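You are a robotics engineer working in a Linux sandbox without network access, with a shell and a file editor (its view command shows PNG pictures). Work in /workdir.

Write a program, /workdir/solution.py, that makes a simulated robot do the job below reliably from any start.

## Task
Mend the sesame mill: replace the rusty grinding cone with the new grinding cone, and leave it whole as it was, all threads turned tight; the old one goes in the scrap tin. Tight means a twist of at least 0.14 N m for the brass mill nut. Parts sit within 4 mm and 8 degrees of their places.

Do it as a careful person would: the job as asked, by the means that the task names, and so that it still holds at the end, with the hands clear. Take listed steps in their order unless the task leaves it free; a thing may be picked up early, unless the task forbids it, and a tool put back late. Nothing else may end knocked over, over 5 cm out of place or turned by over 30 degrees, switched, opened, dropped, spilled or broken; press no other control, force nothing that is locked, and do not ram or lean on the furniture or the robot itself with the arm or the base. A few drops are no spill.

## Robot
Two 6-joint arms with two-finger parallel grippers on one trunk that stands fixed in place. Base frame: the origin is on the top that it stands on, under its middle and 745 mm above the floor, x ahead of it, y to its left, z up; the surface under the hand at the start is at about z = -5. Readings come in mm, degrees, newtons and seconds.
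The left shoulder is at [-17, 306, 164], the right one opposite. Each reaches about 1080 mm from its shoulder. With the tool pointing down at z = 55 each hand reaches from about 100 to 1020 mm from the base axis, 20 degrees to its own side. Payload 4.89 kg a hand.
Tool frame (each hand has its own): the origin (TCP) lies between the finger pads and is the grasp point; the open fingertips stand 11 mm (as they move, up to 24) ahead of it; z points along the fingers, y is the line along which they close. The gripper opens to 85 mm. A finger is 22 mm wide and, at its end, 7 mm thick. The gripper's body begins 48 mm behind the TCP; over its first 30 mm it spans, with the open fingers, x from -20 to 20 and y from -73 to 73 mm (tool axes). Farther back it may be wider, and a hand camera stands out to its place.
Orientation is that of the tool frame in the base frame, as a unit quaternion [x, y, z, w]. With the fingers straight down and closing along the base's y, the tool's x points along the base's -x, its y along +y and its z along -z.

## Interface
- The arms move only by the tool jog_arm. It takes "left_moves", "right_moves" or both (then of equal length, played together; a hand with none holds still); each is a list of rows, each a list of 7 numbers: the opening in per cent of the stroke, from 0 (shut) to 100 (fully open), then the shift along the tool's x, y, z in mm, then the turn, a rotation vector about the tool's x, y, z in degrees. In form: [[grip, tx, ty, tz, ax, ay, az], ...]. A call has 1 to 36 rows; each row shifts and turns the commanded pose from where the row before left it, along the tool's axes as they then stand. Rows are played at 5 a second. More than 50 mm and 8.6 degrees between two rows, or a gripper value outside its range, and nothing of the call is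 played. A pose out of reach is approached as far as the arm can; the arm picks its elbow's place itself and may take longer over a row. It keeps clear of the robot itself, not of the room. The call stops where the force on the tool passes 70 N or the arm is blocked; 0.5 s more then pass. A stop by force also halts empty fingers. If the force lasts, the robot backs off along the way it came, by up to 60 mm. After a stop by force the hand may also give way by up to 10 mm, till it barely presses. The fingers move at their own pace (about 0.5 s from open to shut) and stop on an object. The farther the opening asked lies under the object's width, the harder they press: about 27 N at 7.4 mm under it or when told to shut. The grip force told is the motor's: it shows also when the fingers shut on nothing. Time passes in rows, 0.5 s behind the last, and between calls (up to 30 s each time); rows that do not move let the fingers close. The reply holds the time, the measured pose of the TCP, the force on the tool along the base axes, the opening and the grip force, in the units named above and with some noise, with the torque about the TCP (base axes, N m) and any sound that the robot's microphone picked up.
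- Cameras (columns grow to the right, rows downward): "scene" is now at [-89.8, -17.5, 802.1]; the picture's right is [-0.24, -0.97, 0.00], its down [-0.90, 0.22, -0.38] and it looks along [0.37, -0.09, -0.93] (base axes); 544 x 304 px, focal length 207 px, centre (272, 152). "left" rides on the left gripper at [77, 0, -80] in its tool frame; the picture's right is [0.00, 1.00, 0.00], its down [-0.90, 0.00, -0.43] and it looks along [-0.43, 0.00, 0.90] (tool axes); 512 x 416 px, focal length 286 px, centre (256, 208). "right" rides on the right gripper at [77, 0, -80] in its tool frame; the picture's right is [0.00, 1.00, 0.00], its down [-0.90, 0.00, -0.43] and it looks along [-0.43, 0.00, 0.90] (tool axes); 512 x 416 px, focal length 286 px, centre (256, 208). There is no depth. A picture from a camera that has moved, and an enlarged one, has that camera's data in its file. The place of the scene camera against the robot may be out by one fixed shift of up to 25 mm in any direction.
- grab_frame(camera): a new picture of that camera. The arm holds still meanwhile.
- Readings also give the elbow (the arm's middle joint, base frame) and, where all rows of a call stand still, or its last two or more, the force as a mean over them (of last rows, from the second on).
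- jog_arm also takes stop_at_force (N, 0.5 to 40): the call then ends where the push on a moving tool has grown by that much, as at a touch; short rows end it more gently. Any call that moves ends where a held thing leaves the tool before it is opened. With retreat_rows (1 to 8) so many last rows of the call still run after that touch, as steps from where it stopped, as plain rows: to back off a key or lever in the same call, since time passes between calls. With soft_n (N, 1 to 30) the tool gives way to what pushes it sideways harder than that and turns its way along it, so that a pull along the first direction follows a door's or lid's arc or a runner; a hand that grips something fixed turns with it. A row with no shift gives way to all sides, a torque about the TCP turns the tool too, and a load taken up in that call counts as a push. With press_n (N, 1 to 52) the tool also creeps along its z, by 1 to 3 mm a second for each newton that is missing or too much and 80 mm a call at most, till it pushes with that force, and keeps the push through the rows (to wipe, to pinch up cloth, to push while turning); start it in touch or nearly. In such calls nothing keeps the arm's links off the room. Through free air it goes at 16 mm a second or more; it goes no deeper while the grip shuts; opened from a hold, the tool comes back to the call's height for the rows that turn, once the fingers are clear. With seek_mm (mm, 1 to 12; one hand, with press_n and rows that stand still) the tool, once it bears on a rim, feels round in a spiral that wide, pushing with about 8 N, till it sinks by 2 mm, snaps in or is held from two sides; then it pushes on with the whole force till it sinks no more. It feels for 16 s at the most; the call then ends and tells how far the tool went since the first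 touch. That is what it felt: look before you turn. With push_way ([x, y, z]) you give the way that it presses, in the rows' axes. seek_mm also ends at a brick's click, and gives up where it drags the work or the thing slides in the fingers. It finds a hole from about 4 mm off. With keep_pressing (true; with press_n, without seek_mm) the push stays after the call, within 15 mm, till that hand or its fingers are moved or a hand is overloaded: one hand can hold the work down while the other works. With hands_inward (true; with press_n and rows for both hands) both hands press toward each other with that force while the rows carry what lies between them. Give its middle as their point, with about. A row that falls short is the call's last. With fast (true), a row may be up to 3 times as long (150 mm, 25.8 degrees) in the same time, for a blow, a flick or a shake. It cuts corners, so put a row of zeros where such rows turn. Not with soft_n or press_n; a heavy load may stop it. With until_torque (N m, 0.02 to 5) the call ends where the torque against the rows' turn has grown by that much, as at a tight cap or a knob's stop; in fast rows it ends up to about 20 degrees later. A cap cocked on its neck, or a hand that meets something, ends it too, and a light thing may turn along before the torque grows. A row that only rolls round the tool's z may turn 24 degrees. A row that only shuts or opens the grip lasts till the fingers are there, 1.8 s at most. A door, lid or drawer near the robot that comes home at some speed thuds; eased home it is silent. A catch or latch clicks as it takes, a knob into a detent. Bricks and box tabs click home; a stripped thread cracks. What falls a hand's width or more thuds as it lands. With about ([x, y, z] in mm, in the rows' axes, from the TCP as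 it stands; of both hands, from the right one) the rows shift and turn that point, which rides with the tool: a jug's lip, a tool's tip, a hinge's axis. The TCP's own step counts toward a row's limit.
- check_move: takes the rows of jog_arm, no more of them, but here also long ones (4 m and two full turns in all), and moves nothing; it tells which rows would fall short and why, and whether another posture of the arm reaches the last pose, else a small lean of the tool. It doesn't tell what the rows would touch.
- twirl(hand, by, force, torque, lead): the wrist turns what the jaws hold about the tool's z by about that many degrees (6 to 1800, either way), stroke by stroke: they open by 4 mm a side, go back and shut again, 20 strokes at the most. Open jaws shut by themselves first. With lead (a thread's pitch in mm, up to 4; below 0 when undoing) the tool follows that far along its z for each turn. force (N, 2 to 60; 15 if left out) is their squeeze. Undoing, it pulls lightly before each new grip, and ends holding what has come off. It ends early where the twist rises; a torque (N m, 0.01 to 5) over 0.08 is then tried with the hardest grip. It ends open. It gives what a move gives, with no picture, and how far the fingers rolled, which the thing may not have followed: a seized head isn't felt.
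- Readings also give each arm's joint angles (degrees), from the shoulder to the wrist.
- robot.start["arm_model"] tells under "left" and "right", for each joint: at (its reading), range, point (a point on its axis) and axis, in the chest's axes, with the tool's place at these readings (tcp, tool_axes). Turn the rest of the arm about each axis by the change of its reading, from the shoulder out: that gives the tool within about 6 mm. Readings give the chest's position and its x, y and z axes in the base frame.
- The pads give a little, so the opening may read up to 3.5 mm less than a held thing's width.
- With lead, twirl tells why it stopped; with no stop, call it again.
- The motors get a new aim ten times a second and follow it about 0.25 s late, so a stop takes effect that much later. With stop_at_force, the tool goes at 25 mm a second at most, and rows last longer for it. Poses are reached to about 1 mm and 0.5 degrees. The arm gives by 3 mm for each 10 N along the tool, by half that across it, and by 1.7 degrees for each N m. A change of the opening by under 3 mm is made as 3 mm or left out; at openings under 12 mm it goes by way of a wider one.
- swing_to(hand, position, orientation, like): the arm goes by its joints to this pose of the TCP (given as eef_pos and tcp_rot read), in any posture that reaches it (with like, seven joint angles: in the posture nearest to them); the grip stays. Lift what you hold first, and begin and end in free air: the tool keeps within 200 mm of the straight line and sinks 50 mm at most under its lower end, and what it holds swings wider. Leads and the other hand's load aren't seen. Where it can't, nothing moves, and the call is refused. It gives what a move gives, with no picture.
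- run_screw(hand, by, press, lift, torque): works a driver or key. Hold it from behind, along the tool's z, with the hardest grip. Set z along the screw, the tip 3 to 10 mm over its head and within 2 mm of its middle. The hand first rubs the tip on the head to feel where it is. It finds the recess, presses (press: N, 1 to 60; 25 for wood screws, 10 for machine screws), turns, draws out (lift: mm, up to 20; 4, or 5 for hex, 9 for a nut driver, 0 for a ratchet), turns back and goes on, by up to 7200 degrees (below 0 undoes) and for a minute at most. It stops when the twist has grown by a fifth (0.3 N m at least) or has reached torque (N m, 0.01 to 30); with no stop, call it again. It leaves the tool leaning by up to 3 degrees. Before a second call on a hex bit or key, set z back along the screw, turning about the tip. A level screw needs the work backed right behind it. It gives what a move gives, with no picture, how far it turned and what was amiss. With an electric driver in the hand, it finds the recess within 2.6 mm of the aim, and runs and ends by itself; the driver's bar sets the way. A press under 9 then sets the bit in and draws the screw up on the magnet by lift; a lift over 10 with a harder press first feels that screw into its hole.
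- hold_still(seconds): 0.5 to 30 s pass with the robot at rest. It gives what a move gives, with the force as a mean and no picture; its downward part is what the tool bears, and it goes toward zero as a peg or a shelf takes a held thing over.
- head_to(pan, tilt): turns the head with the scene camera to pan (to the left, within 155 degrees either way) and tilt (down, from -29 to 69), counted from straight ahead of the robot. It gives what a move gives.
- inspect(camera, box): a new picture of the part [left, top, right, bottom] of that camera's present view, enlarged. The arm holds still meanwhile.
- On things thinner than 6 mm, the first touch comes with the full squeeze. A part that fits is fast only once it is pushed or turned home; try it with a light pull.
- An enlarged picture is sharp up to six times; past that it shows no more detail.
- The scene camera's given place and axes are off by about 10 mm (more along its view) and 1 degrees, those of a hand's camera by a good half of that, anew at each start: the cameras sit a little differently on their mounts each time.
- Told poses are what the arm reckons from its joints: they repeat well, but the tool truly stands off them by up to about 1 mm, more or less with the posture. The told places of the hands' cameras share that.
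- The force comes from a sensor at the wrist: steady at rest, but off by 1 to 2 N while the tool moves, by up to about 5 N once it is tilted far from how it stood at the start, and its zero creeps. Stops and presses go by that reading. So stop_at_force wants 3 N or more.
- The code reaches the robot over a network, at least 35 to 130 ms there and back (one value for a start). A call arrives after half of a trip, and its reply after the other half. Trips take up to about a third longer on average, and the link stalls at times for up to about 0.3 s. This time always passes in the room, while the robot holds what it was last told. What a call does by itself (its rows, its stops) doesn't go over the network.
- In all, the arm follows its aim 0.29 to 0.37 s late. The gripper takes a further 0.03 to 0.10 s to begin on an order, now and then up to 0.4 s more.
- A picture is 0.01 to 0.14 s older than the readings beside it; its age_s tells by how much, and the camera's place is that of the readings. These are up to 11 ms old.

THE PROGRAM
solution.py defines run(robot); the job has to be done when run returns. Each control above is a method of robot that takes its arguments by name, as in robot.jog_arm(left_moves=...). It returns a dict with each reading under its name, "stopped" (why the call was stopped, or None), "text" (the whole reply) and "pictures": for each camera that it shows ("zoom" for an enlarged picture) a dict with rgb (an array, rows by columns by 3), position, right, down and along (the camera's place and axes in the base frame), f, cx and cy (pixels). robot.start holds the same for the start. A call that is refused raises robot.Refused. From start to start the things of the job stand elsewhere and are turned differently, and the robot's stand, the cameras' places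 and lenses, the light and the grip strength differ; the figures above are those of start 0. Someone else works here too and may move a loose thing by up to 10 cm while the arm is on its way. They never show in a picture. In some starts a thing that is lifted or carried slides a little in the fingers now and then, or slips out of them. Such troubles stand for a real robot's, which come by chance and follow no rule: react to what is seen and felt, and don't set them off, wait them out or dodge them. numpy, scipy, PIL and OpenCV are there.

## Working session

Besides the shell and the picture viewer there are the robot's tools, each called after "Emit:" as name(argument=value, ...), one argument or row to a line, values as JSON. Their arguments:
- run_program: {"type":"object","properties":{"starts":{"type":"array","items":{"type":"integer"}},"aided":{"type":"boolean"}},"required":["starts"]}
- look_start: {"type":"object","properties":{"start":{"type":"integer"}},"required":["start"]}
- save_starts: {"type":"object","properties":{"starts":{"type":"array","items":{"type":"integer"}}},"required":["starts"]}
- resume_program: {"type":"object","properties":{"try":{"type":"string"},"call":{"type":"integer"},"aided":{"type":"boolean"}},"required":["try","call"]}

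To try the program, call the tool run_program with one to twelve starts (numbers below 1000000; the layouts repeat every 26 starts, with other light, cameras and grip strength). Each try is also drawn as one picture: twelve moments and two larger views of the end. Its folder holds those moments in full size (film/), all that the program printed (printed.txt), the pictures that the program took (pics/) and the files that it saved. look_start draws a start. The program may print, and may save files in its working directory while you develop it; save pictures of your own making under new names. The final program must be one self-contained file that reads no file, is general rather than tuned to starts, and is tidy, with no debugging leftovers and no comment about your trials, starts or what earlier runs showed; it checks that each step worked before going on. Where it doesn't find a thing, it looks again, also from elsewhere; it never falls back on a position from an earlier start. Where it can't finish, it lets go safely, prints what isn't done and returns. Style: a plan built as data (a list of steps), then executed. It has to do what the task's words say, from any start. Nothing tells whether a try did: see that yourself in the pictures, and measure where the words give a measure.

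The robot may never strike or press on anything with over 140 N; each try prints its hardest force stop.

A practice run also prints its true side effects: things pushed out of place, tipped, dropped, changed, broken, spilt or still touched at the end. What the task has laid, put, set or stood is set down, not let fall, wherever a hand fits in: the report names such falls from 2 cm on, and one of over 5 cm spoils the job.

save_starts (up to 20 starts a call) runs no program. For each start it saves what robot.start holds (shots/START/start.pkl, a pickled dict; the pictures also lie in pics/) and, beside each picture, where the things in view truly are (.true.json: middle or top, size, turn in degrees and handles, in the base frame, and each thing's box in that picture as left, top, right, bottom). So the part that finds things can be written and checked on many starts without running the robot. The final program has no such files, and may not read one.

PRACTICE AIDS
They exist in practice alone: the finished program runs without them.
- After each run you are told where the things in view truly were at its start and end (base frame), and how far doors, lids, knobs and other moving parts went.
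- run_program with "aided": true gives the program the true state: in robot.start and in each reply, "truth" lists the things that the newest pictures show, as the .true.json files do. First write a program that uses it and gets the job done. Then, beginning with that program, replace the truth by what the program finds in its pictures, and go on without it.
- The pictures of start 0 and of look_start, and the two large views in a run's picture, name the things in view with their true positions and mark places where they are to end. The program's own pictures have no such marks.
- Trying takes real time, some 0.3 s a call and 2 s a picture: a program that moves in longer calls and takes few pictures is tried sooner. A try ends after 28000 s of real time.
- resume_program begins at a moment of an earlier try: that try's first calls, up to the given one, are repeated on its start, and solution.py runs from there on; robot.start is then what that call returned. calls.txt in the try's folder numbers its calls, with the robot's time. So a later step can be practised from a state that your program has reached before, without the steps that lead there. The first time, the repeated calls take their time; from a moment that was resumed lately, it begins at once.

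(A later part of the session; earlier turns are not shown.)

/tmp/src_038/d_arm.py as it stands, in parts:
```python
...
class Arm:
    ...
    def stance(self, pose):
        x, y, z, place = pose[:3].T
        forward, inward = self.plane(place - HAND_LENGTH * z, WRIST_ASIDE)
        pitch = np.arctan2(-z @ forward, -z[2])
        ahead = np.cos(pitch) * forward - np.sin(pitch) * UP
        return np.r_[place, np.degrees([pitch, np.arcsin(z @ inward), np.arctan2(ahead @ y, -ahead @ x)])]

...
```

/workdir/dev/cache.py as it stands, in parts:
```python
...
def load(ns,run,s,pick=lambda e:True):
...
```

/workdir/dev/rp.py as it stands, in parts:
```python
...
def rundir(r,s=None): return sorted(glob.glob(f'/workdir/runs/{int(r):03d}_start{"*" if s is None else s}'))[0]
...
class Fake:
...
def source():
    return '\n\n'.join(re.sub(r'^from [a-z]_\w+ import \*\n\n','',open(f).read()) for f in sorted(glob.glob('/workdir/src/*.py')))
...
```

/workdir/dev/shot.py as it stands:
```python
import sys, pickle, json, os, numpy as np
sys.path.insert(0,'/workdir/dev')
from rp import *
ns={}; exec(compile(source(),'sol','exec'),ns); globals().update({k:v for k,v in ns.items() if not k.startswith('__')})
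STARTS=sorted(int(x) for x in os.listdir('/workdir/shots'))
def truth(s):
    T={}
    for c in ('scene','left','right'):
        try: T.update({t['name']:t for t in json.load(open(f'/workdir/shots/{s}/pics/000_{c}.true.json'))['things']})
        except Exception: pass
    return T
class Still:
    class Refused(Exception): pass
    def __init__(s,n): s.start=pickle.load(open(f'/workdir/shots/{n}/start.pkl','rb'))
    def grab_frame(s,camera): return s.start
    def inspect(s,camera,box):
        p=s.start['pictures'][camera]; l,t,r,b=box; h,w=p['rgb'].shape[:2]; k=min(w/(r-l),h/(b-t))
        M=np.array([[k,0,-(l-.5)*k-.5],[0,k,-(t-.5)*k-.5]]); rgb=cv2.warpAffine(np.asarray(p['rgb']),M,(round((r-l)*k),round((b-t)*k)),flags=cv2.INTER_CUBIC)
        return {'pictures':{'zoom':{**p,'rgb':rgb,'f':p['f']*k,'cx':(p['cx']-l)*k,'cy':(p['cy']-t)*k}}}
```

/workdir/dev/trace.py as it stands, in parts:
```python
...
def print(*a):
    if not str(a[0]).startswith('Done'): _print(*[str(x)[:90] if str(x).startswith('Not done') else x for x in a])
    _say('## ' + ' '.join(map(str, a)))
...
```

```bash
cd /workdir && cat src/g_look.py
```

```text
from f_move import *

# ---------------------------------------------------------------- finding and measuring

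SEEN, SURELY_SEEN = 0.42, 0.5
ELBOW_ROOM = 345.0
EASY_REACH = 480.0
SIDES = range(0, 360, 30)
LOOKOUTS = [(190, (0, 0, 0)), (150, (22, 0, 30)), (150, (-6, 22, -30)), *((125, (0, 0, roll)) for roll in (-135, -45, 45, 135))]


def leeway(bench, camera, thing, pose):
    """How far a thing may be off a supposed pose: along x, y and z, and turned about them."""
    if thing not in bench.parts and not camera.calibrated:
        return 10, 10, 20, 0.003, 0.003, 10
    if bench.on_spindle(pose):
        return 5, 5, 3, *[1 if thing is bench.crank else 0.02] * 2, 10
    if bench.on_mill(pose):
        return 10, 10, 10, 10, 10, 10
    if tilt_of(pose) > 10:
        return 10, 10, 0.5, 3, 3, 10
    return 10, 10, 0.003, 0.003, 0.003, 10


def measure(bench, camera, thing, poses, radius):
    """Takes a close-up and fits the thing within radius mm of any of the poses: the pose or None, and its agreement."""
    view = bench.close_up(camera, thing, poses, radius + 3)
    fits = []
    for tilt in {round(tilt_of(pose) / 20) for pose in poses}:
        alike = [pose for pose in poses if round(tilt_of(pose) / 20) == tilt]
        spread = leeway(bench, camera, thing, alike[0])
        if spread[2] > 10:
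            alike = [shift(*share * (view.eye - pose[:3, 3])) @ pose for pose in alike for share in (0, -0.03, 0.03)]
        fits.append(match(view, thing.kind.shape, alike, radius, spread))
    pose, score = max(fits, key=lambda fit: fit[1])
    if thing in (bench.tin, bench.leaflet):
        pose = shift(*view.on_plane(view.pixels(pose[:3, 3]), bench.ground.level)) @ turn(z=yaw_of(pose))
    return pose if score > SEEN else None, score


def resting_poses(bench, camera, thing, place):
    level = bench.floor(place) if thing in bench.parts else bench.ground.level
    return thing.kind.resting(camera.pose[:3, 3], place, level, 7.5)


def spot(bench, camera, thing):
    """Looks all over a camera's view for a thing: its pose, or None."""
    shape, boxes = thing.kind.shape, [None]
    if camera is bench.head and thing in bench.parts:
        boxes = [np.r_[left, top, left + 0.4, top + 0.4] * np.tile(camera.size, 2)
                 for left, top in product((0.14, 0.46), (0.13, 0.45))]
    found = [sighting for box in boxes for sighting in
             sightings(bench.picture(camera, thing, box), thing.kind, bench.ground.level, bench.ground.likelihood)]
    places, fits = [], [(None, 0.0)]
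    for pose, score in sorted(found, key=lambda sighting: -sighting[1]):
        place = apply(pose, shape.middle)
        if score > 0.08 and len(places) < 4 and fits[-1][1] < 0.6 and all(norm(place - other) > 30 for other in places):
            places.append(place)
            fits.append(measure(bench, camera, thing, resting_poses(bench, camera, thing, place), max(35, 8 * shape.grain)))
    pose, score = max(fits, key=lambda fit: fit[1])
    return pose if score > SURELY_SEEN or not camera.calibrated else None


def look_round(bench, thing):
    """Looks for a thing with the head as it stands, then turned to either side; tells whether it was found."""
    if bench.note(thing, spot(bench, bench.head, thing)):
        return True
    pan, tilt = bench.link.readings['head pan, tilt']
    for side in (-80, 80):
        bench.turn_head(side, tilt)
        if bench.note(thing, spot(bench, bench.head, thing)):
            break
    bench.turn_head(pan, tilt)
    return thing.pose is not None


def discover(bench, thing):
    """Finds a thing while the arms stay where they are; gives the camera that sees it."""
    if look_round(bench, thing):
        return bench.head
    for arm, roll in product((bench.arm, bench.idle), (0, -120, 120)):
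        if arm.aim[2, 3] > 300:
            arm.roll(roll - arm.stance(arm.aim)[5])
            if bench.note(thing, spot(bench, arm.camera, thing)):
                return arm.camera
    raise Setback(f'the {thing.name} is nowhere to be seen')


def places_to_look(bench, thing):
    """Where a thing was last, where the head camera takes it to be, and then all over the table."""
    last = next(pose for pose in (thing.pose, thing.last_pose, bench.tin.pose) if pose is not None)[:3, 3]
    yield last
    grid = bench.ground.points[20::40, 10::40].reshape(-1, 3)
    for count, point in enumerate(sorted(grid[bench.ground.likelihood(grid) == 1], key=lambda point: norm(point - last))):
        pose = None if count % 3 else spot(bench, bench.head, thing)
        if pose is not None:
            yield pose[:3, 3]
        yield point


def wedged_nut(bench, views):
    """The nut's pose if the views show brass between the cone and the hopper's wall, else None."""
    poses = [bench.mill.pose @ turn(z=heading) @ WEDGED for heading in range(0, 360, 3)]
    points = np.array([apply(pose, lathe((5, 10), (13, 7), (13, 14), sides=12)) for pose in poses])
    seen = [view.unscreened(points) for view in views]
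    brass = [sample(view.hues['brass'], view.pixels(points)) for view in views]
    shares = np.multiply(seen, brass).sum((0, 2)) / (np.sum(seen, (0, 2)) + 1)
    return poses[shares.argmax()] if shares.max() > 0.35 else None


def fell_on_mill(bench, part):
    """Looks from all sides whether a part lost near the mill has slid down the spindle, hangs on it or lies in the hopper."""
    arm, mill = bench.arm, bench.mill.pose
    if part.last_pose is None or norm((part.last_pose - mill)[:2, 3]) > 200:
        return False
    seat, kind = bench.seat(part), part.kind
    rise = min(kind.entry, 15)
    guesses = [([seat @ shift(z=z) @ turn(z=yaw) for z in (0, rise) for yaw in range(0, kind.rests[0][1], 6)], 4),
               (kind.tumbled(apply(seat, (0, 0, rise + 10)), (0, 0, 8), 40), 12)]
    if part is not bench.nut:
        guesses.append((kind.tumbled(apply(mill, (0, 0, HOPPER_TOP + 5)), kind.shape.middle, 160), 45))
    stations, views, best = all_round(arm, apply(mill, (0, 0, OVERHEAD)))[::3], [], (None, SURELY_SEEN)
    part.pose = None
    for station in compress(stations, rate(bench, arm, stations) < 5):
        travel(bench, station)
        part.pose = seat
        views.append(bench.picture(arm.camera, part))
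        best = max(best, *(measure(bench, arm.camera, part, *guess) for guess in guesses), key=lambda fit: fit[1])
        part.pose = best[0]
    if views and part is bench.nut and part.pose is None:
        part.pose = wedged_nut(bench, views)
    return part.pose is not None


def find(bench, thing):
    """Searches for a thing with the hand camera; the light tin may have been shifted by a part that lies by it."""
    for count, point in enumerate(places_to_look(bench, thing)):
        pose = spot(bench, bench.arm.camera, thing) if hover(bench, point) else None
        if pose is not None and thing in bench.parts and bench.tin.distance(pose[:3, 3]) < 120:
            confirm(bench, bench.tin, 30)
        if bench.note(thing, pose) or count == 0 and fell_on_mill(bench, thing):
            return
    raise Cramped(f'the {thing.name} is nowhere to be seen')


def confirm(bench, thing, radius=12):
    """Measures a thing anew with the hand camera; tells whether it is in view."""
    camera, pose = bench.arm.camera, thing.pose
    if thing not in bench.parts:
        poses = [pose @ turn(z=yaw) for yaw in (0, -5, 5)]
    elif bench.on_spindle(pose):
        if not confirm(bench, bench.mill):
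            find(bench, bench.mill)
        upright = shift(*thing.pose[:3, 3]) @ turn(z=yaw_of(thing.pose))
        poses, radius = [upright @ turn(z=yaw) @ turn(y=SAG * (thing is bench.crank)) for yaw in thing.kind.yaws], 4
    elif bench.on_mill(pose):
        poses = [pose]
    else:
        poses = [pose, *resting_poses(bench, camera, thing, thing.middle)]
    if bench.note(thing, measure(bench, camera, thing, poses, radius)[0]) or bench.note(thing, spot(bench, camera, thing)):
        return True
    if thing in bench.parts:
        thing.lose()
    return False


def orient_mill(bench, camera):
    """The board looks the same from either end: takes the end that the crank points to for its front."""
    mill, crank = bench.mill, bench.crank
    crank.pose = bench.seat(crank)
    pose, _ = measure(bench, camera, crank, [crank.pose @ turn(z=yaw) @ turn(y=SAG) for yaw in range(0, 360, 6)], 6)
    if pose is not None:
        if abs(yaw_of(inv(mill.pose) @ pose)) > 90:
            mill.pose = mill.pose @ turn(z=180)
        crank.pose = bench.seat(crank) @ turn(z=yaw_of(inv(mill.pose) @ pose))
    elif camera.calibrated:
        raise Setback('the crank is not seen on the mill')


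def survey(bench):
    """Finds the things roughly, and the bare table between them."""
    camera = discover(bench, bench.mill)
    orient_mill(bench, camera)
    drop = (bench.ground.level - bench.mill.pose[2, 3]) * UP
    bench.note(bench.mill, shift(*drop) @ bench.mill.pose)
    if camera is bench.head:
        bench.correct_head(drop)
    discover(bench, bench.tin)
    arms = bench.arm, bench.idle
    feet = np.vstack([ring(70, 0) + arm.shoulder for arm in arms])
    free = np.vstack([np.r_[ring(ELBOW_ROOM, 0) + arm.shoulder, ring(90, 0) + arm.pose[:3, 3]] for arm in arms])
    bench.ground.chart(bench.picture(bench.head), [bench.mill, bench.tin], feet, free)
    look_round(bench, bench.leaflet)
    bench.note(bench.new_cone, spot(bench, bench.head, bench.new_cone))


def fit_camera(views, sights, level_pose, whole):
    """The hand camera's error and the mill's pose that agree with every view; sights are the mill's poses as seen."""
    camera, shape = views[0].camera, MILL.shape

    def unpack(values):
        return (camera.error @ shift(*values[:3]) @ turn(*values[3:6]),
                shift(*values[6:9]) @ level_pose @ turn(z=values[9]))

    def misses(values):
        error, pose = unpack(values)
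        return np.concatenate([(view.pixels(apply(pose, shape.points[::20]), view.told @ error)
                                - view.pixels(apply(sight, shape.points[::20]))).ravel() for view, sight in zip(views, sights)])

    def layout(values):
        error, pose = unpack(rough + values)
        return [(view, view.told @ error, *item) for view in views
                for item in [(shape, pose)] + whole * [(NUT.shape, pose @ shift(z=NUT.seat))]]

    rough = least_squares(misses, np.zeros(10)).x
    return unpack(rough + fit_edges(layout, np.full(10, 3.0), (3, 3, 2, 1.5, 1, 0.7, 0.5, 0.5)))


def lookouts(bench, arm, side):
    rim = apply(bench.mill.pose, (0, 0, HOPPER_TOP))
    return [facing(arm, rim, distance, apply(turn(z=side), wrist)) for distance, wrist in LOOKOUTS]


def lookout_costs(bench, arm):
    return [rate(bench, arm, lookouts(bench, arm, side)).sum() for side in SIDES]


def calibrate(bench):
    """Looks at the mill from several sides to learn how the hand camera sits, and so where the mill truly stands."""
    arm, mill = bench.arm, bench.mill
    arm.opening = STROKE
    side = cheapest(SIDES, lookout_costs(bench, arm), 'look at the mill')
    views, sights = [], []
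    for index in range(len(LOOKOUTS)):
        poses = lookouts(bench, arm, side)
        travel(bench, poses[index], poses)
        view = bench.close_up(arm.camera, mill, [mill.pose], 15 if index else 60)
        sight, score = match(view, MILL.shape, [mill.pose @ turn(z=yaw) for yaw in range(-12, 13, 4)],
                             30 if index else 60, (10, 10, 10, 1, 1, 10))
        if score < SEEN:
            find(bench, mill)
            raise Setback('the mill is not where it was')
        views.append(view)
        sights.append(sight)
        bench.note(mill, shift(*sight[:3, 3]) @ turn(z=yaw_of(sight)))
    alone = sum(agreement(view, MILL.shape, sight) for view, sight in zip(views, sights))
    before = arm.camera.error
    arm.camera.error, pose = fit_camera(views, sights, mill.pose, whole=not bench.idle.camera.calibrated)
    if sum(agreement(view, MILL.shape, pose) for view in views) < 0.7 * alone:
        arm.camera.error = before
        raise Setback('the views of the mill do not agree')
    arm.camera.calibrated, bench.ground.level = True, pose[2, 3]
    bench.note(mill, pose)


def pick_arm(bench):
    """Puts the arm with most room to work."""
    things = [thing for thing in (bench.mill, bench.tin, bench.new_cone) if thing.pose is not None]
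    sites = np.array([thing.middle + rise * UP for thing, rise in zip(things, (110, 80, 40))])

    def bother(arm):
        at_mill, *others = (rate(bench, arm, all_round(arm, site), bench.parts) for site in sites)
        return (min(at_mill.max() + min(lookout_costs(bench, arm)) / 3, 20) + sum(min(*costs, 3) for costs in others)
                + abs(norm(sites - arm.shoulder) - EASY_REACH).sum() / 200
                - 30 * arm.camera.calibrated + 100 * bench.cramped.count(arm))

    if things and not bench.held:
        bench.arm, bench.idle = sorted((bench.arm, bench.idle), key=bother)
        if bench.idle.camera.calibrated and not bench.arm.camera.calibrated:
            calibrate(bench)


def take_bearings(bench):
    """Calibrates the working hand's camera, and corrects the head camera by it."""
    mill = bench.mill
    sight, _ = measure(bench, bench.head, mill, [mill.pose], 45)
    calibrate(bench)
    if sight is not None and apart(mill.pose, sight) < 60:
        offset = (mill.pose - sight)[:3, 3]
        bench.correct_head(offset)
        bench.ground.slide(offset)
        for thing in set(bench.standing()) - {mill, bench.crank}:
            thing.pose = thing.kind.laid(thing.pose, thing.middle + offset, bench.ground.level)
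    for part in (bench.nut, bench.rusty_cone):
        part.pose = bench.seat(part)
    orient_mill(bench, bench.arm.camera)
```

Emit:
run_program(
  starts=[222,235,241,242,243,244],
  aided=true,
)

```text
start 222: the program ran to its end; ended at 594 s after 313 calls; force stops 0; side effects: none; picture: runs/039_start222/film.png
truly, at the start (base frame, mm): sesame mill middle [244.0, 197.0, 89.0], turned -142.0 degrees; new grinding cone middle [181.0, -67.0, 40.0], turned 144.0 degrees; mill crank middle [210.0, 170.0, 178.0], turned -142.0 degrees; brass mill nut middle [244.0, 197.0, 182.0], turned -142.0 degrees; rusty grinding cone middle [244.0, 197.0, 123.0], turned -142.0 degrees; scrap tin top [19.0, -154.0, -6.0], turned -80.0 degrees; sesame mill leaflet middle [500.0, 195.0, 123.0], turned -92.0 degrees
truly, at the end (base frame, mm): sesame mill middle [244.0, 197.0, 89.0], turned -142.0 degrees; new grinding cone middle [244.0, 197.0, 123.0], turned 128.0 degrees; mill crank middle [210.0, 169.0, 178.0], turned -142.0 degrees; brass mill nut middle [244.0, 197.0, 182.0], turned -125.0 degrees; rusty grinding cone middle [15.0, -164.0, 44.0], turned -140.0 degrees; scrap tin top [19.0, -154.0, -6.0], turned -80.0 degrees; scrap tin middle [19.0, -154.0, 5.0], turned -80.0 degrees
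The nut is tight: 0.19 N m.
calls 313 cpu 91

start 235: the program ran to its end; ended at 427 s after 237 calls; force stops 0; side effects: none; picture: runs/039_start235/film.png
truly, at the start (base frame, mm): sesame mill middle [243.0, 110.0, 91.0], turned -32.0 degrees; new grinding cone middle [273.0, -101.0, 41.0], turned 35.0 degrees; mill crank middle [280.0, 87.0, 179.0], turned -32.0 degrees; brass mill nut middle [243.0, 110.0, 183.0], turned -32.0 degrees; rusty grinding cone middle [244.0, 110.0, 124.0], turned -32.0 degrees; scrap tin top [25.0, -173.0, -5.0], turned -93.0 degrees; sesame mill leaflet middle [486.0, 325.0, 124.0], turned -93.0 degrees
truly, at the end (base frame, mm): 
Setback: stopped in row 6 (left hand): the held thing left the tool; the commanded pose is now the measured one.
Setback: the right arm cannot get out of the way.
Setback: the left arm cannot get out of the way.
Setback: the right arm cannot get out of the way.
Setback: the left arm cannot get out of the way.
Setback: the right arm cannot get out of the way.
Setback: the left arm cannot get out of the way.
Setback: the right arm cannot get out of the way.
Setback: the left arm cannot get out of the way.
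Setback: the right arm cannot get out of the way.
Not done: set the nut on the spindle; turn the nut tight; see that the rusty cone is still
calls 237 cpu 118

start 241: the program ran to its end; ended at 596 s after 335 calls; force stops 0; side effects: none; picture: runs/039_start241/film.png
truly, at the start (base frame, mm): sesame mill middle [206.0, 224.0, 95.0], turned -145.0 degrees; new grinding cone middle [191.0, -120.0, 45.0], turned 10.0 degrees; mill crank middle [171.0, 199.0, 183.0], turned -145.0 degrees; brass mill nut middle [206.0, 224.0, 187.0], turned -145.0 degrees; rusty grinding cone middle [206.0, 224.0, 129.0], turned -145.0 degrees; scrap tin top [48.0, -158.0, -1.0], turned -64.0 degrees; sesame mill leaflet middle [444.0, 243.0, 128.0], turned -95.0 degrees
truly, at the end (base frame, mm): sesame mill middle [206.0, 224.0, 95.0], turned -145.0 degrees; new grinding cone middle [206.0, 224.0, 129.0], turned 36.0 degrees; mill crank middle [171.0, 198.0, 183.0], turned -144.0 degrees; brass mill nut middle [206.0, 224.0, 187.0], turned -152.0 degrees; rusty grinding cone middle [47.0, -145.0, 49.0], turned -94.0 degrees; scrap tin top [48.0, -158.0, -1.0], turned -64.0 degrees; scrap tin middle [48.0, -158.0, 10.0], turned -64.0 degrees
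The nut is tight: 0.20 N m.
calls 335 cpu 90

start 242: the program ran to its end; ended at 603 s after 319 calls; force stops 0; side effects: none; picture: runs/039_start242/film.png
truly, at the start (base frame, mm): sesame mill middle [211.0, 135.0, 98.0], turned -117.0 degrees; new grinding cone middle [307.0, -50.0, 49.0], turned 75.0 degrees; mill crank middle [191.0, 96.0, 186.0], turned -117.0 degrees; brass mill nut middle [211.0, 135.0, 191.0], turned -117.0 degrees; rusty grinding cone middle [211.0, 135.0, 132.0], turned -117.0 degrees; scrap tin top [209.0, -226.0, 3.0], turned -80.0 degrees; sesame mill leaflet middle [547.0, 276.0, 131.0], turned -90.0 degrees; shed crock middle [548.0, -484.0, 75.0], turned -91.0 degrees
truly, at the end (base frame, mm): sesame mill middle [211.0, 135.0, 98.0], turned -117.0 degrees; new grinding cone middle [211.0, 135.0, 132.0], turned 65.0 degrees; mill crank middle [192.0, 96.0, 187.0], turned -115.0 degrees; brass mill nut middle [211.0, 135.0, 191.0], turned -96.0 degrees; rusty grinding cone middle [215.0, -237.0, 53.0], turned -140.0 degrees; scrap tin top [209.0, -226.0, 3.0], turned -80.0 degrees; scrap tin middle [209.0, -226.0, 14.0], turned -80.0 degrees
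The nut is tight: 0.19 N m.
calls 319 cpu 102

start 243: the program ran to its end; ended at 593 s after 321 calls; force stops 0; side effects: none; picture: runs/039_start243/film.png
truly, at the start (base frame, mm): sesame mill middle [234.0, 130.0, 92.0], turned -107.0 degrees; new grinding cone middle [256.0, -69.0, 43.0], turned 142.0 degrees; mill crank middle [221.0, 89.0, 180.0], turned -107.0 degrees; brass mill nut middle [234.0, 130.0, 185.0], turned -107.0 degrees; rusty grinding cone middle [234.0, 130.0, 126.0], turned -107.0 degrees; scrap tin top [122.0, -147.0, -3.0], turned -113.0 degrees; sesame mill leaflet middle [479.0, 391.0, 125.0], turned -82.0 degrees
truly, at the end (base frame, mm): sesame mill middle [234.0, 130.0, 92.0], turned -107.0 degrees; new grinding cone middle [234.0, 130.0, 126.0], turned 163.0 degrees; mill crank middle [221.0, 89.0, 180.0], turned -107.0 degrees; brass mill nut middle [234.0, 130.0, 185.0], turned -93.0 degrees; rusty grinding cone middle [123.0, -160.0, 47.0], turned -142.0 degrees; scrap tin top [122.0, -147.0, -3.0], turned -113.0 degrees; scrap tin middle [122.0, -147.0, 8.0], turned -113.0 degrees
The nut is tight: 0.18 N m.
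calls 321 cpu 98

start 244: the program ran to its end; ended at 704 s after 334 calls; force stops 0; side effects: none; picture: runs/039_start244/film.png
truly, at the start (base frame, mm): sesame mill middle [160.0, 127.0, 99.0], turned -115.0 degrees; new grinding cone middle [312.0, -80.0, 50.0], turned 105.0 degrees; mill crank middle [142.0, 87.0, 188.0], turned -115.0 degrees; brass mill nut middle [160.0, 127.0, 192.0], turned -115.0 degrees; rusty grinding cone middle [160.0, 127.0, 133.0], turned -115.0 degrees; scrap tin top [82.0, -166.0, 4.0], turned -66.0 degrees; sesame mill leaflet middle [424.0, 219.0, 133.0], turned -83.0 degrees
truly, at the end (base frame, mm): sesame mill middle [160.0, 127.0, 99.0], turned -115.0 degrees; new grinding cone middle [159.0, 127.0, 133.0], turned 155.0 degrees; mill crank middle [141.0, 88.0, 188.0], turned -115.0 degrees; brass mill nut middle [160.0, 127.0, 192.0], turned -130.0 degrees; rusty grinding cone middle [93.0, -174.0, 54.0], turned -127.0 degrees; scrap tin top [82.0, -166.0, 4.0], turned -66.0 degrees; scrap tin middle [82.0, -166.0, 15.0], turned -66.0 degrees
The nut is tight: 0.18 N m.
calls 334 cpu 182
```

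```bash
cd /workdir && cat dev/lg.sh; tail -30 runs/039_start235/log.txt | cut -c1-220; cat dev/trace.py | head -70
```

```text
#!/bin/bash
# lg.sh RUN START FROM-regex [lines]
sed -n "/$3/,\$p" /workdir/runs/$(printf %03d $1)_start$2/log.txt | grep -v "^  match\|^  confirm\|^> confirm\| inspect \|choose_grasp" | sed -E "s/measure\((\w+), ([a-z ]+), .*, ([0-9]+)\) =/measure \1 \2 r\3/; s/jog_ //; s/'stop_at_force': 10.0/S/; s/^ +/ /; s/(travel\(\([^)]*\)).*/\1/; s/; the commanded pose.*//; s/, /,/g" | cut -c1-${5:-170} | head -${4:-50}
> recover()
> travel((243.61 109.99 323.14 y-122.9 t180.0), [(243.61 109.99 323.14 y-122.9 t180.0) ..7])
## Setback: the left arm cannot get out of the way.
> recover()
> take(nut, on the mill)
> reach_for(nut, on the mill)
  choose_grasp(nut, on the mill) = [(-1.50 -2.72 -12.81 y60.0 t15.0) ..4]
> travel((-19.02 -322.97 97.18 y114.5 t164.5), [(-11.25 -342.95 20.10 y114.5 t164.5)])
## Setback: the right arm cannot get out of the way.
> recover()
> travel((243.61 109.99 323.14 y-122.9 t180.0), [(243.61 109.99 323.14 y-122.9 t180.0) ..7])
## Setback: the left arm cannot get out of the way.
> recover()
> take(nut, on the mill)
> reach_for(nut, on the mill)
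  choose_grasp(nut, on the mill) = [(-1.50 -2.72 -12.81 y60.0 t15.0) ..4]
> travel((-19.02 -322.97 97.18 y114.5 t164.5), [(-11.25 -342.95 20.10 y114.5 t164.5)])
## Setback: the right arm cannot get out of the way.
> recover()
> travel((243.61 109.99 323.14 y-122.9 t180.0), [(243.61 109.99 323.14 y-122.9 t180.0) ..7])
## Setback: the left arm cannot get out of the way.
> recover()
> take(nut, on the mill)
> reach_for(nut, on the mill)
  choose_grasp(nut, on the mill) = [(-1.50 -2.72 -12.81 y60.0 t15.0) ..4]
> travel((-19.02 -322.97 97.18 y114.5 t164.5), [(-11.25 -342.95 20.10 y114.5 t164.5)])
## Setback: the right arm cannot get out of the way.
> recover()
## Not done: set the nut on the spindle; turn the nut tight; see that the rusty cone is still in the scrap tin; take the hand away.
## calls 237 cpu 118


# ---- development only: logging
import pickle as _pk, time as _time, traceback as _tb, zlib as _zl
_LOG = []; np.set_printoptions(suppress=True)
def _f(p):
    if p is None: return 'None'
    return '(%.2f %.2f %.2f y%.1f t%.1f)' % (*p[:3, 3], yaw_of(p), tilt_of(p))
def _fmt(x):
    if isinstance(x, np.ndarray) and x.shape == (4, 4): return _f(x)
    if isinstance(x, (tuple, list)): return '[' + ', '.join(_fmt(y) for y in x[:3]) + (' ..%d' % len(x) if len(x) > 3 else '') + ']' if len(x) <= 3 else '[%s ..%d]' % (_fmt(x[0]), len(x))
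    if isinstance(x, (float, np.floating)): return '%.2f' % x
    if isinstance(x, np.ndarray): return str(x.round(1).tolist())[:60]
    if hasattr(x, 'name'): return x.name
    if isinstance(x, (Bench, View, Shape, Balls)): return '.'
    return str(x)
def _say(s): _LOG.append(s); _OUT.write(s + '\n'); _OUT.flush()
def _trace(name, enter=False):
    fn = globals().get(name)
    if fn is None: return
    def w(*a, **k):
        if enter: _say('> %s(%s)' % (name, ', '.join(_fmt(x) for x in a[1:])))
        r = fn(*a, **k)
        extra = ''
        if name == 'measure_hold': extra = ' hold %s rv %s' % (a[0].hold[:3, 3].round(2), (np.degrees(a[0].hold[:2, 2])).round(2))
        if name == 'calibrate': e = a[0].arm.camera.error; extra = ' err %s %s mill %s' % (e[:3, 3].round(2), rotvec(e).round(2), _f(a[0].mill.pose))
        if not enter or r is not None or extra: _say('  %s(%s) = %s%s' % (name, ', '.join(_fmt(x) for x in a[1:]), _fmt(r), extra))
        return r
    globals()[name] = w
for _n in ('measure', 'match', 'spot', 'measure_hold', 'lower', 'choose_grasp', 'comes_off', 'calibrate'): _trace(_n)
for _n in ('find', 'confirm', 'travel', 'take', 'put', 'reach_for', 'unscrew', 'tighten', 'let_go', 'recover', 'stand_up'): _trace(_n, True)
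_print = print
def print(*a):
    if not str(a[0]).startswith('Done'): _print(*[str(x)[:90] if str(x).startswith('Not done') else x for x in a])
    _say('## ' + ' '.join(map(str, a)))
class _Spy:
    def __init__(s, r): s.r = r; s.Refused = r.Refused; s.start = r.start; s.rec = [('start', {}, s.pack(r.start))]; s.n = 0; s.tr = {}
    def pack(s, rep):
        rep = dict(rep); rep['pictures'] = {k: {**p, 'rgb': cv2.imencode('.png', np.asarray(p['rgb']))[1]} for k, p in rep.get('pictures', {}).items()}; return rep
    def __getattr__(s, name):
        def call(**k):
            s.n += 1
            try: rep = getattr(s.r, name)(**k)
            except s.Refused as e:
                s.rec.append((name, k, str(e))); _say('     #%d %s REFUSED %s' % (s.n, name, e)); raise
            s.rec.append((name, k, s.pack(rep)))
            h = 'left' if 'left_moves' in k or 'left' in (k.get('camera'), k.get('hand')) else 'right'
            rows = k.get(h + '_moves'); o = {a: b for a, b in k.items() if not a.endswith('_moves')}
            note = [l for l in rep['text'].split('\n') if l and not l.startswith(('left_', 'right_', 'time', 'chest', 'head', 'left joints', 'right joints', 'truth', 'hardest', 'stops so')) and name not in ('grab_frame', 'inspect') or 'heard' in l]
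            if 'time' not in rep: _say('     #%d %s %s %s' % (s.n, name, o, note or ''))
            else: _say('     #%d t%.1f %s %s %s %s F%s M%s w%s f%s r%s %s %s' % (s.n, rep['time'], name[:4], h[0] + str(len(rows)) + ' g%.0f' % rows[0][0] if rows else '', o or '', rep.get(h + '_eef_pos'), rep.get(h + '_force'), rep.get(h + '_moment'), rep.get(h + '_grip_width'), rep.get(h + '_finger_force'), rep.get(h + '_joint angles', [0])[-1], 'STOP ' + rep['stopped'] if rep.get('stopped') else '', note or ''))
            t = rep.get('truth')
            for x in (t['things'] if isinstance(t, dict) else t or []):
                d = (x.get('centre', x.get('top')), x.get('yaw'), x.get('tilt'))
                key = x['name'], 'centre' in x, str(x.get('size'))
                if s.tr.get(key) != d: s.tr[key] = d; _say('          TRUE %s %s' % (x['name'], d))
            return rep
        return call
_run = run
def run(robot):
    global _OUT
    _OUT = open('log.txt', 'w'); spy = _Spy(robot); t0 = _time.process_time()
    try: _run(spy)
    except Exception: print(_tb.format_exc())
    finally:
        _pk.dump(spy.rec, open('rec.pkl', 'wb')); print('calls', spy.n, 'cpu %.0f' % (_time.process_time() - t0))
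```

View /workdir/runs/039_start235/film.png

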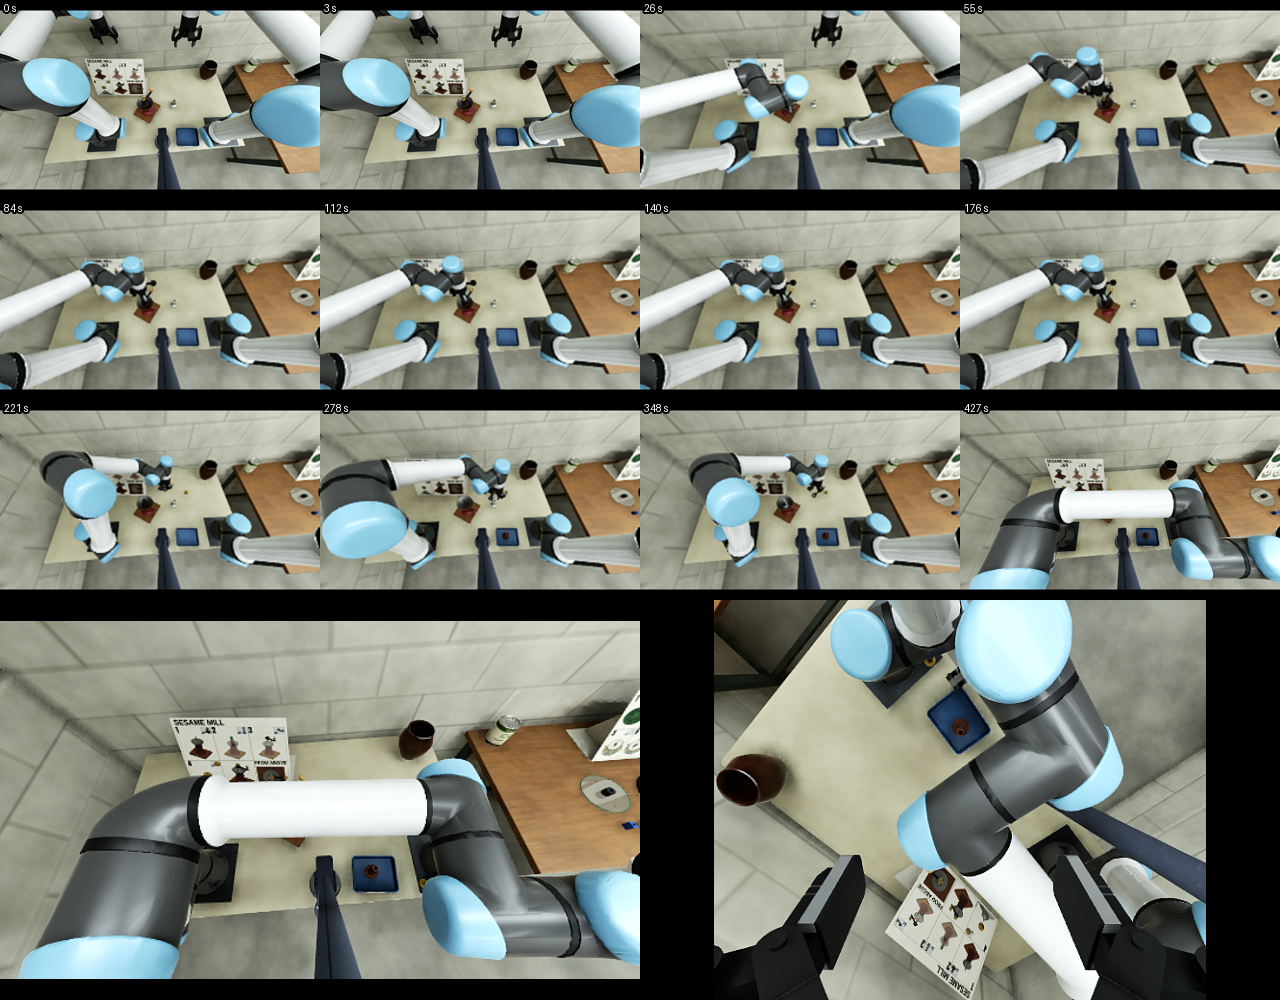

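```bash
cd /workdir && n=$(grep -n "left the tool" runs/039_start235/log.txt | head -1 | cut -d: -f1); sed -n "$((n-14)),$((n+70))p" runs/039_start235/log.txt | grep -v "^  match\| inspect \|TRUE \(scrap\|sesame\|new\|rusty\|mill\)" | cut -c1-230; cat dev/rp.py | head -40
```

```text
  choose_grasp(nut, on the mill) = [(-0.01 -0.00 26.73 y-120.0 t180.0) ..4]
> travel((389.98 -219.87 97.87 y126.7 t179.9), [(389.99 -219.75 17.87 y126.7 t179.9)])
     #220 t402.8 jog_ l2 g52  [389.9, -219.7, 97.8] F[0.7, 0.6, 0.8] M[-0.11, 0.09, 0.01] w44.5 f0.1 r-1.3  
     #221 t406.6 jog_ l4 g52 {'stop_at_force': 10.0} [390.0, -219.9, 18.2] F[0.5, 0.0, 0.9] M[-0.02, 0.07, 0.01] w44.5 f0.1 r-1.3  
  reach_for(nut, on the mill) = [(-0.01 -0.00 26.73 y-120.0 t180.0) ..4]
     #222 t407.9 jog_ l2 g0  [390.0, -220.0, 18.3] F[0.7, -0.1, 1.0] M[-0.02, 0.11, 0.01] w28.2 f31.7 r-1.3  
          TRUE brass mill nut ([389.0, -220.0, -1.0], -32.0, 0)
     #223 t409.3 jog_ l4 g0  [389.9, -219.9, 63.3] F[0.5, 0.0, -0.2] M[0.01, 0.07, -0.01] w28.2 f31.6 r-1.3  
          TRUE brass mill nut ([389.0, -220.0, 44.0], -32.0, 0)
> put(nut, on the mill)
  measure_hold() = True hold [ 0.16  0.02 27.4 ] rv [-0.6  -0.01]
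> travel((243.51 110.04 262.14 y147.7 t179.4), [(243.51 110.04 209.84 y147.7 t179.4), (242.82 110.49 289.84 y147.7 t179.4)])
     #225 t411.6 jog_ l15 g0  [385.6, -213.1, 202.1] F[0.5, -0.2, 1.1] M[0.05, 0.07, -0.02] w0.0 f25.9 r-1.4 STOP stopped in row 6 (left hand): the held thing left the tool; the commanded pose is now the measured one ['heard: thud
          TRUE brass mill nut ([96.0, -294.0, 5.0], 102.0, 46)
## Setback: stopped in row 6 (left hand): the held thing left the tool; the commanded pose is now the measured one.
> recover()
     #226 t413.7 jog_ l7 g0  [385.6, -212.8, 281.6] F[1.2, 0.3, 0.2] M[-0.05, 0.16, -0.03] w0.0 f26.2 r-1.4  
> find(nut)
> travel((385.67 -213.03 300.00 y128.1 t180.0))
     #227 t414.9 jog_ l2 g0  [385.9, -213.0, 300.0] F[0.6, 0.4, -0.1] M[-0.07, 0.09, 0.0] w0.0 f26.3 r0.1  
     #228 grab_frame {'camera': 'left'} 
  spot(left, nut) = None
  measure(scene, nut, [(-19.53 -343.19 -8.86 y0.0 t0.0) ..50], 35) = [(-19.19 -344.12 7.26 y178.9 t176.8), 0.66]
  spot(scene, nut) = (-19.19 -344.12 7.26 y178.9 t176.8)
> travel((-96.98 -266.34 300.00 y88.1 t180.0))
     #234 t424.5 jog_ l13 g0  [-97.0, -266.5, 300.2] F[1.6, 0.4, 0.5] M[-0.08, 0.21, 0.01] w0.0 f25.6 r0.2  
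     #235 grab_frame {'camera': 'left'} 
  measure(left, nut, [(-12.41 -340.15 -8.86 y0.0 t0.0) ..50], 35) = [(-12.60 -340.28 7.27 y174.3 t179.0), 0.64]
  spot(left, nut) = (-12.60 -340.28 7.27 y174.3 t179.0)
> confirm(scrap tin, 30)
  measure(left, scrap tin, [(25.18 -172.97 -8.86 y87.2 t0.0), (25.18 -172.97 -8.86 y82.2 t0.0), (25.18 -172.97 -8.86 y92.2 t0.0)], 30) = [(25.58 -173.63 -8.86 y87.3 t0.0), 0.69]
  confirm(scrap tin, 30) = True
> take(nut, on the mill)
> reach_for(nut, on the mill)
  choose_grasp(nut, on the mill) = [(-1.50 -2.72 -12.81 y60.0 t15.0) ..4]
> travel((-19.02 -322.97 97.18 y114.5 t164.5), [(-11.25 -342.95 20.10 y114.5 t164.5)])
## Setback: the right arm cannot get out of the way.
> recover()
> travel((243.61 109.99 323.14 y-122.9 t180.0), [(243.61 109.99 323.14 y-122.9 t180.0) ..7])
## Setback: the left arm cannot get out of the way.
> recover()
> take(nut, on the mill)
> reach_for(nut, on the mill)
  choose_grasp(nut, on the mill) = [(-1.50 -2.72 -12.81 y60.0 t15.0) ..4]
> travel((-19.02 -322.97 97.18 y114.5 t164.5), [(-11.25 -342.95 20.10 y114.5 t164.5)])
## Setback: the right arm cannot get out of the way.
> recover()
> travel((243.61 109.99 323.14 y-122.9 t180.0), [(243.61 109.99 323.14 y-122.9 t180.0) ..7])
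## Setback: the left arm cannot get out of the way.
> recover()
> take(nut, on the mill)
> reach_for(nut, on the mill)
  choose_grasp(nut, on the mill) = [(-1.50 -2.72 -12.81 y60.0 t15.0) ..4]
> travel((-19.02 -322.97 97.18 y114.5 t164.5), [(-11.25 -342.95 20.10 y114.5 t164.5)])
## Setback: the right arm cannot get out of the way.
> recover()
> travel((243.61 109.99 323.14 y-122.9 t180.0), [(243.61 109.99 323.14 y-122.9 t180.0) ..7])
## Setback: the left arm cannot get out of the way.
> recover()
> take(nut, on the mill)
> reach_for(nut, on the mill)
  choose_grasp(nut, on the mill) = [(-1.50 -2.72 -12.81 y60.0 t15.0) ..4]
> travel((-19.02 -322.97 97.18 y114.5 t164.5), [(-11.25 -342.95 20.10 y114.5 t164.5)])
## Setback: the right arm cannot get out of the way.
> recover()
> travel((243.61 109.99 323.14 y-122.9 t180.0), [(243.61 109.99 323.14 y-122.9 t180.0) ..7])
## Setback: the left arm cannot get out of the way.
> recover()
> take(nut, on the mill)
"""offline replay: ns, bench, ev = replay(run_dir, upto, current=False); ev lists (call no, view, shape, poses, args, result) of every match"""
import sys, pickle, glob, os, cv2, numpy as np, re, io, contextlib
from PIL import Image
def rundir(r,s=None): return sorted(glob.glob(f'/workdir/runs/{int(r):03d}_start{"*" if s is None else s}'))[0]
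def unpack(rep):
    rep=dict(rep); rep['pictures']={k:{**p,'rgb':cv2.imdecode(p['rgb'],1)} for k,p in rep['pictures'].items()}; return rep
class End(BaseException): pass
class Fake:
    class Refused(Exception): pass
    def __init__(s,rec,upto): s.rec=rec; s.n=0; s.upto=upto; s.start=unpack(rec[0][2])
    def __getattr__(s,name):
        def call(**k):
            if s.n>=min(s.upto,len(s.rec)-1): raise End()
            s.n+=1; nm,k0,rep=s.rec[s.n]
            if nm!=name: print('diverged at',s.n,nm,name); raise End()
            if isinstance(rep,str): raise s.Refused(rep)
            return unpack(rep)
        return call
def source():
    return '\n\n'.join(re.sub(r'^from [a-z]_\w+ import \*\n\n','',open(f).read()) for f in sorted(glob.glob('/workdir/src/*.py')))
def replay(d,upto=10**9,current=False,each=None):
    src=source() if current else open(d+'/solution.py').read().split('# ---- development only')[0]
    full=open(d+'/solution.py').read().split('# ---- development only')
    src+=''.join('\n#'+x for x in full[2:])
    ns={'print':lambda *a:None,'_print':lambda *a:None,'_say':lambda *a:None}; exec(compile(src,'sol','exec'),ns); rob=Fake(pickle.load(open(d+'/rec.pkl','rb')),upto); ev=[]; views={}; B=[]
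    m=ns['match']
    def match(view,shape,poses,*a,**k):
        r=m(view,shape,poses,*a,**k); ev.append(dict(n=view.n,view=view,shape=shape,poses=poses,args=a,res=r,err=view.camera.error.copy()))
        if each: each(ns,ev.pop())
        return r
    ns['match']=match; pic=ns['Bench'].picture
    def picture(b,*a,**k):
        if not B: B.append(b)
        v=pic(b,*a,**k); v.n=rob.n; views[0 if each else rob.n]=v; return v
    ns['Bench'].picture=picture
    try: ns['run'](rob)
    except End: pass
    ns['match']=m
    return ns,B[0],ev,views
def draw(view,items,k=1,text=''):
```

```bash
cd /workdir && cat > /tmp/st235.py <<'E'
import sys; sys.path.insert(0,'/workdir/dev')
import pickle, numpy as np
from rp import *
np.set_printoptions(suppress=True,precision=1,linewidth=200)
d=rundir(39,235)
class Stop(BaseException): pass
src=source()
ns={'print':lambda *a:None}; exec(compile(src,'sol','exec'),ns)
rob=Fake(pickle.load(open(d+'/rec.pkl','rb')),10**9)
mw=ns['make_way']; S={}
def make_way(b,sw):
    try: mw(b,sw)
    except ns['Cramped']:
        S['b']=b; S['sw']=sw; raise Stop()
ns['make_way']=make_way
try: ns['run'](rob)
except Stop: pass
b=S['b']
st=dict(readings={k:v for k,v in b.link.readings.items() if k not in('pictures',)},poses={n:t.pose for n,t in b.things.items()},ground=b.ground.__dict__,aims={a.name:(a.aim,a.opening) for a in (b.arm,b.idle)},sw=(S['sw'].centres,S['sw'].radii))
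pickle.dump(st,open('/tmp/st235.pkl','wb'))
print(b.idle.stance(b.idle.aim),b.arm.stance(b.arm.aim))
E
OMP_NUM_THREADS=1 python /tmp/st235.py; cat dev/kin.py
```

```text
[  -7.6 -214.3  710.5   -0.     0.    19. ] [ -97.  -266.5  300.1    0.     0.    -0. ]
"""kinematic dry run with perfect perception: kin.py [drop] starts..."""
import sys,time; sys.path.insert(0,'/workdir/dev')
from shot import *
from multiprocessing import Pool
cv2.setNumThreads(1)
NAMES={'mill':('sesame mill',0),'scrap tin':('scrap tin',0),'leaflet':('sesame mill leaflet',0),'new cone':('new grinding cone',0)}
LEAF={0:(-155,-313,98),3:(-197,-178,98),16:(-188,-230,87)}
def true_poses(s):
    T=truth(s); P={}; m=T['sesame mill']; z=m['centre'][2]-99.5
    for n,(k,_) in NAMES.items():
        if k not in T: continue
        t=T[k]; c=t.get('centre',t.get('top')); a=turn(z=t['yaw'])
        if n=='new cone' and t.get('tilt',0)>10: a=turn(z={69:-117.6,147:3.5,43:-173}.get(s,t['yaw']-70))@turn(y=t['tilt'])@turn(z=22.5)
        P[n]=KINDS[n].laid(a,c,z) if n!='leaflet' else shift(c[0],c[1],z)@a
    if 'leaflet' not in P and s%26 in LEAF: x,y,a=LEAF[s%26]; P['leaflet']=shift(x,y,z)@turn(z=a)
    for n in ('nut','crank','rusty cone'): P[n]=P['mill']@shift(z=KINDS[n].seat)
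    return P
class Kin(Still):
    def __init__(s,n):
        super().__init__(n); s.P=true_poses(n); s.pose={}; s.t=0; s.held=None; s.nudges=0
        for h in ('left','right'):
            p=shift(*s.start[h+'_eef_pos']); p[:3,:3]=Rotation.from_quat(s.start[h+'_tcp_rot']).as_matrix(); s.pose[h]=p
    def head_to(s,**k): return {}
    def jog_arm(s,**k):
        h='left' if 'left_moves' in k else 'right'
        for r in k[h+'_moves']:
            q=s.pose[h]; s.pose[h]=s.pose[h]@shift(*r[1:4])@turn(*r[4:]); s.t+=.2; d=(s.pose[h]-q)[:3,3]
            if r[0]==0 and not s.held and k.get('stop_at_force')==6 and abs(d[2])<.5:
                n=min(('nut','crank','rusty cone','new cone'),key=lambda n:norm(apply(s.P[n],KINDS[n].shape.points)-apply(q,(0,0,22))).min()); s.P[n]=shift(*d*60/72)@s.P[n]; s.nudges+=.5
        p=s.pose[h]; w=r[0]*.85; s.t+=.7
        if s.held and s.held[2]==h:
            s.P[s.held[0]]=p@s.held[1]
            if w>s.held[3]: s.held=None
        elif not s.held:
            d,n,W=min((norm(apply(s.P[n],(x,0,z))-apply(p,(0,0,15))),n,W) for n in ('nut','crank','rusty cone','new cone') if n in s.P for x,z,W,_,_ in KINDS[n].waists)
            if w<W and d<12: s.held=n,inv(p)@s.P[n],h,W
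        g=bool(s.held) and s.held[2]==h
        return {'stopped':None,h+'_eef_pos':p[:3,3],h+'_tcp_rot':Rotation.from_matrix(p[:3,:3]).as_quat(),h+'_grip_width':s.held[3] if g else w,h+'_moment':[0,0,.3*g]}
def dry(job,verbose=False):
    s,seed=job; out=[]; N={'print':lambda *a:out.append(a[0][:60]) if not a[0].startswith(('Done','The nut')) else None}; exec(compile(source(),'sol','exec'),N); rob=Kin(s); t0=time.process_time(); rng=np.random.default_rng(seed)
    def sees(b,cam,t):
        if t.name not in rob.P: return False
        v=N['View'].__new__(N['View']); v.camera=cam; v.told=cam.carrier()@cam.mount; v.f=cam.f; v.centre=cam.centre; v.rgb=np.zeros((*cam.size[::-1],1)); v.screens=b.screens(cam,t)
        return N['exposure'](v,t.kind.shape,rob.P[t.name])>.6 or (t in (b.leaflet,b.mill,b.tin) and cam is b.head)
    N['spot']=lambda b,c,t: rob.P[t.name] if sees(b,c,t) else None
    N['measure']=lambda b,c,t,*a: (N['spot'](b,c,t),.7)
    N['match']=lambda *a: (rob.P['mill'],.7); N['fit_camera']=lambda *a,**k:(np.eye(4),rob.P['mill']); N['agreement']=lambda *a:.7
    N['Bench'].close_up=lambda *a:None; N['Ground'].update=lambda *a:None; pic=N['Bench'].picture; N['Bench'].picture=lambda b,c,*a: pic(b,c,*a) if c is b.head else None
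    def mh(b): N['keep_hold'](b); return True
    N['measure_hold']=mh; N['comes_off']=lambda *a:True; N['wedged_nut']=lambda *a:None
    def lower(b,tool,e): b.arm.glide(tool); return True
    N['lower']=lower; lg=N['let_go']; info=[]; B=[]
    def let_go(b):
        info.append('%s%s%.0f/%.0f'%(b.arm.name[0].upper(),b.held.name[:2],N['slant'](b.hold),N['slant'](b.arm.pose))); p=b.held; lg(b)
        if p is b.nut and b.on_spindle(p.pose): rob.P['nut']=b.seat(p)
    N['let_go']=let_go; jog=N['Arm'].jog; least=[99,'']
    cal=N['calibrate']
    def calibrate(b,*a):
        B.append(b); return cal(b,*a)
    N['calibrate']=calibrate
    put=N['put']; count=[rng.integers(6) if seed else -1]
    def putter(b,part,place):
        count[0]-=1
        if count[0]==-1:
            g=b.ground; gap=np.min([t.distance(g.points+15*UP) for t in b.standing([part])],0); gap=np.minimum(gap,MAST.distance(g.points+15*UP)); gap=np.where((signed_distance(~g.bare)>5)|(norm(g.points)<200)&(g.points[...,0]>-20),gap,0)
            for tr in range(99999):
                C=(g.points[(gap>10)&(norm(g.points-(rob.P['new cone']+rob.P['mill']+rob.P['scrap tin'])[:3,3]/3)<280)&((gap<35+tr/10)&(norm(g.points)<110+tr/5)|('CORNER' not in os.environ))])
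                if not len(C): continue
                c=rng.choice(C); r=rng.integers('cone' in part.name,len(part.kind.rests))
                p=part.kind.laid(turn(z=rng.uniform(0,360))@part.kind.rests[r][0],c,b.floor(c))
                if look_up(gap,apply(p,part.kind.shape.points)).min()>3: break
            rob.P[part.name]=p; rob.held=None; b.arm.jog([b.arm.aim]); info.append('<%s%s r%d>'%(part.name[:3],c[:2].astype(int),r))
        return put(b,part,place)
    N['put']=putter
    if verbose: return N,rob,B,out
    try: N['run'](rob)
    except Exception as e: import traceback; out.append(traceback.format_exc()[-500:])
    return '%s n%.0f %.0fs cpu%.0f %s %s'%(job,rob.nudges,rob.t,time.process_time()-t0,' '.join(i for k,i in enumerate(info) if not i.endswith(tuple(c+x for c in 'ure' for x in ('0/0','0/4'))) or k==0),sorted(o[:45] for o in set(out) if 'slipped' not in o) or '')
if __name__=='__main__':
    A=[a for a in sys.argv[1:] if a!='drop']; jobs=[tuple(map(int,(a+':0').split(':')[:2])) for a in A] or [(s,s+1+int(os.environ.get('SEED',0)) if 'drop' in sys.argv else 0) for s in STARTS if s<=52 and s!=26 or s%26]
    for r in Pool(2).imap(dry,jobs): print(r,flush=True)
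```

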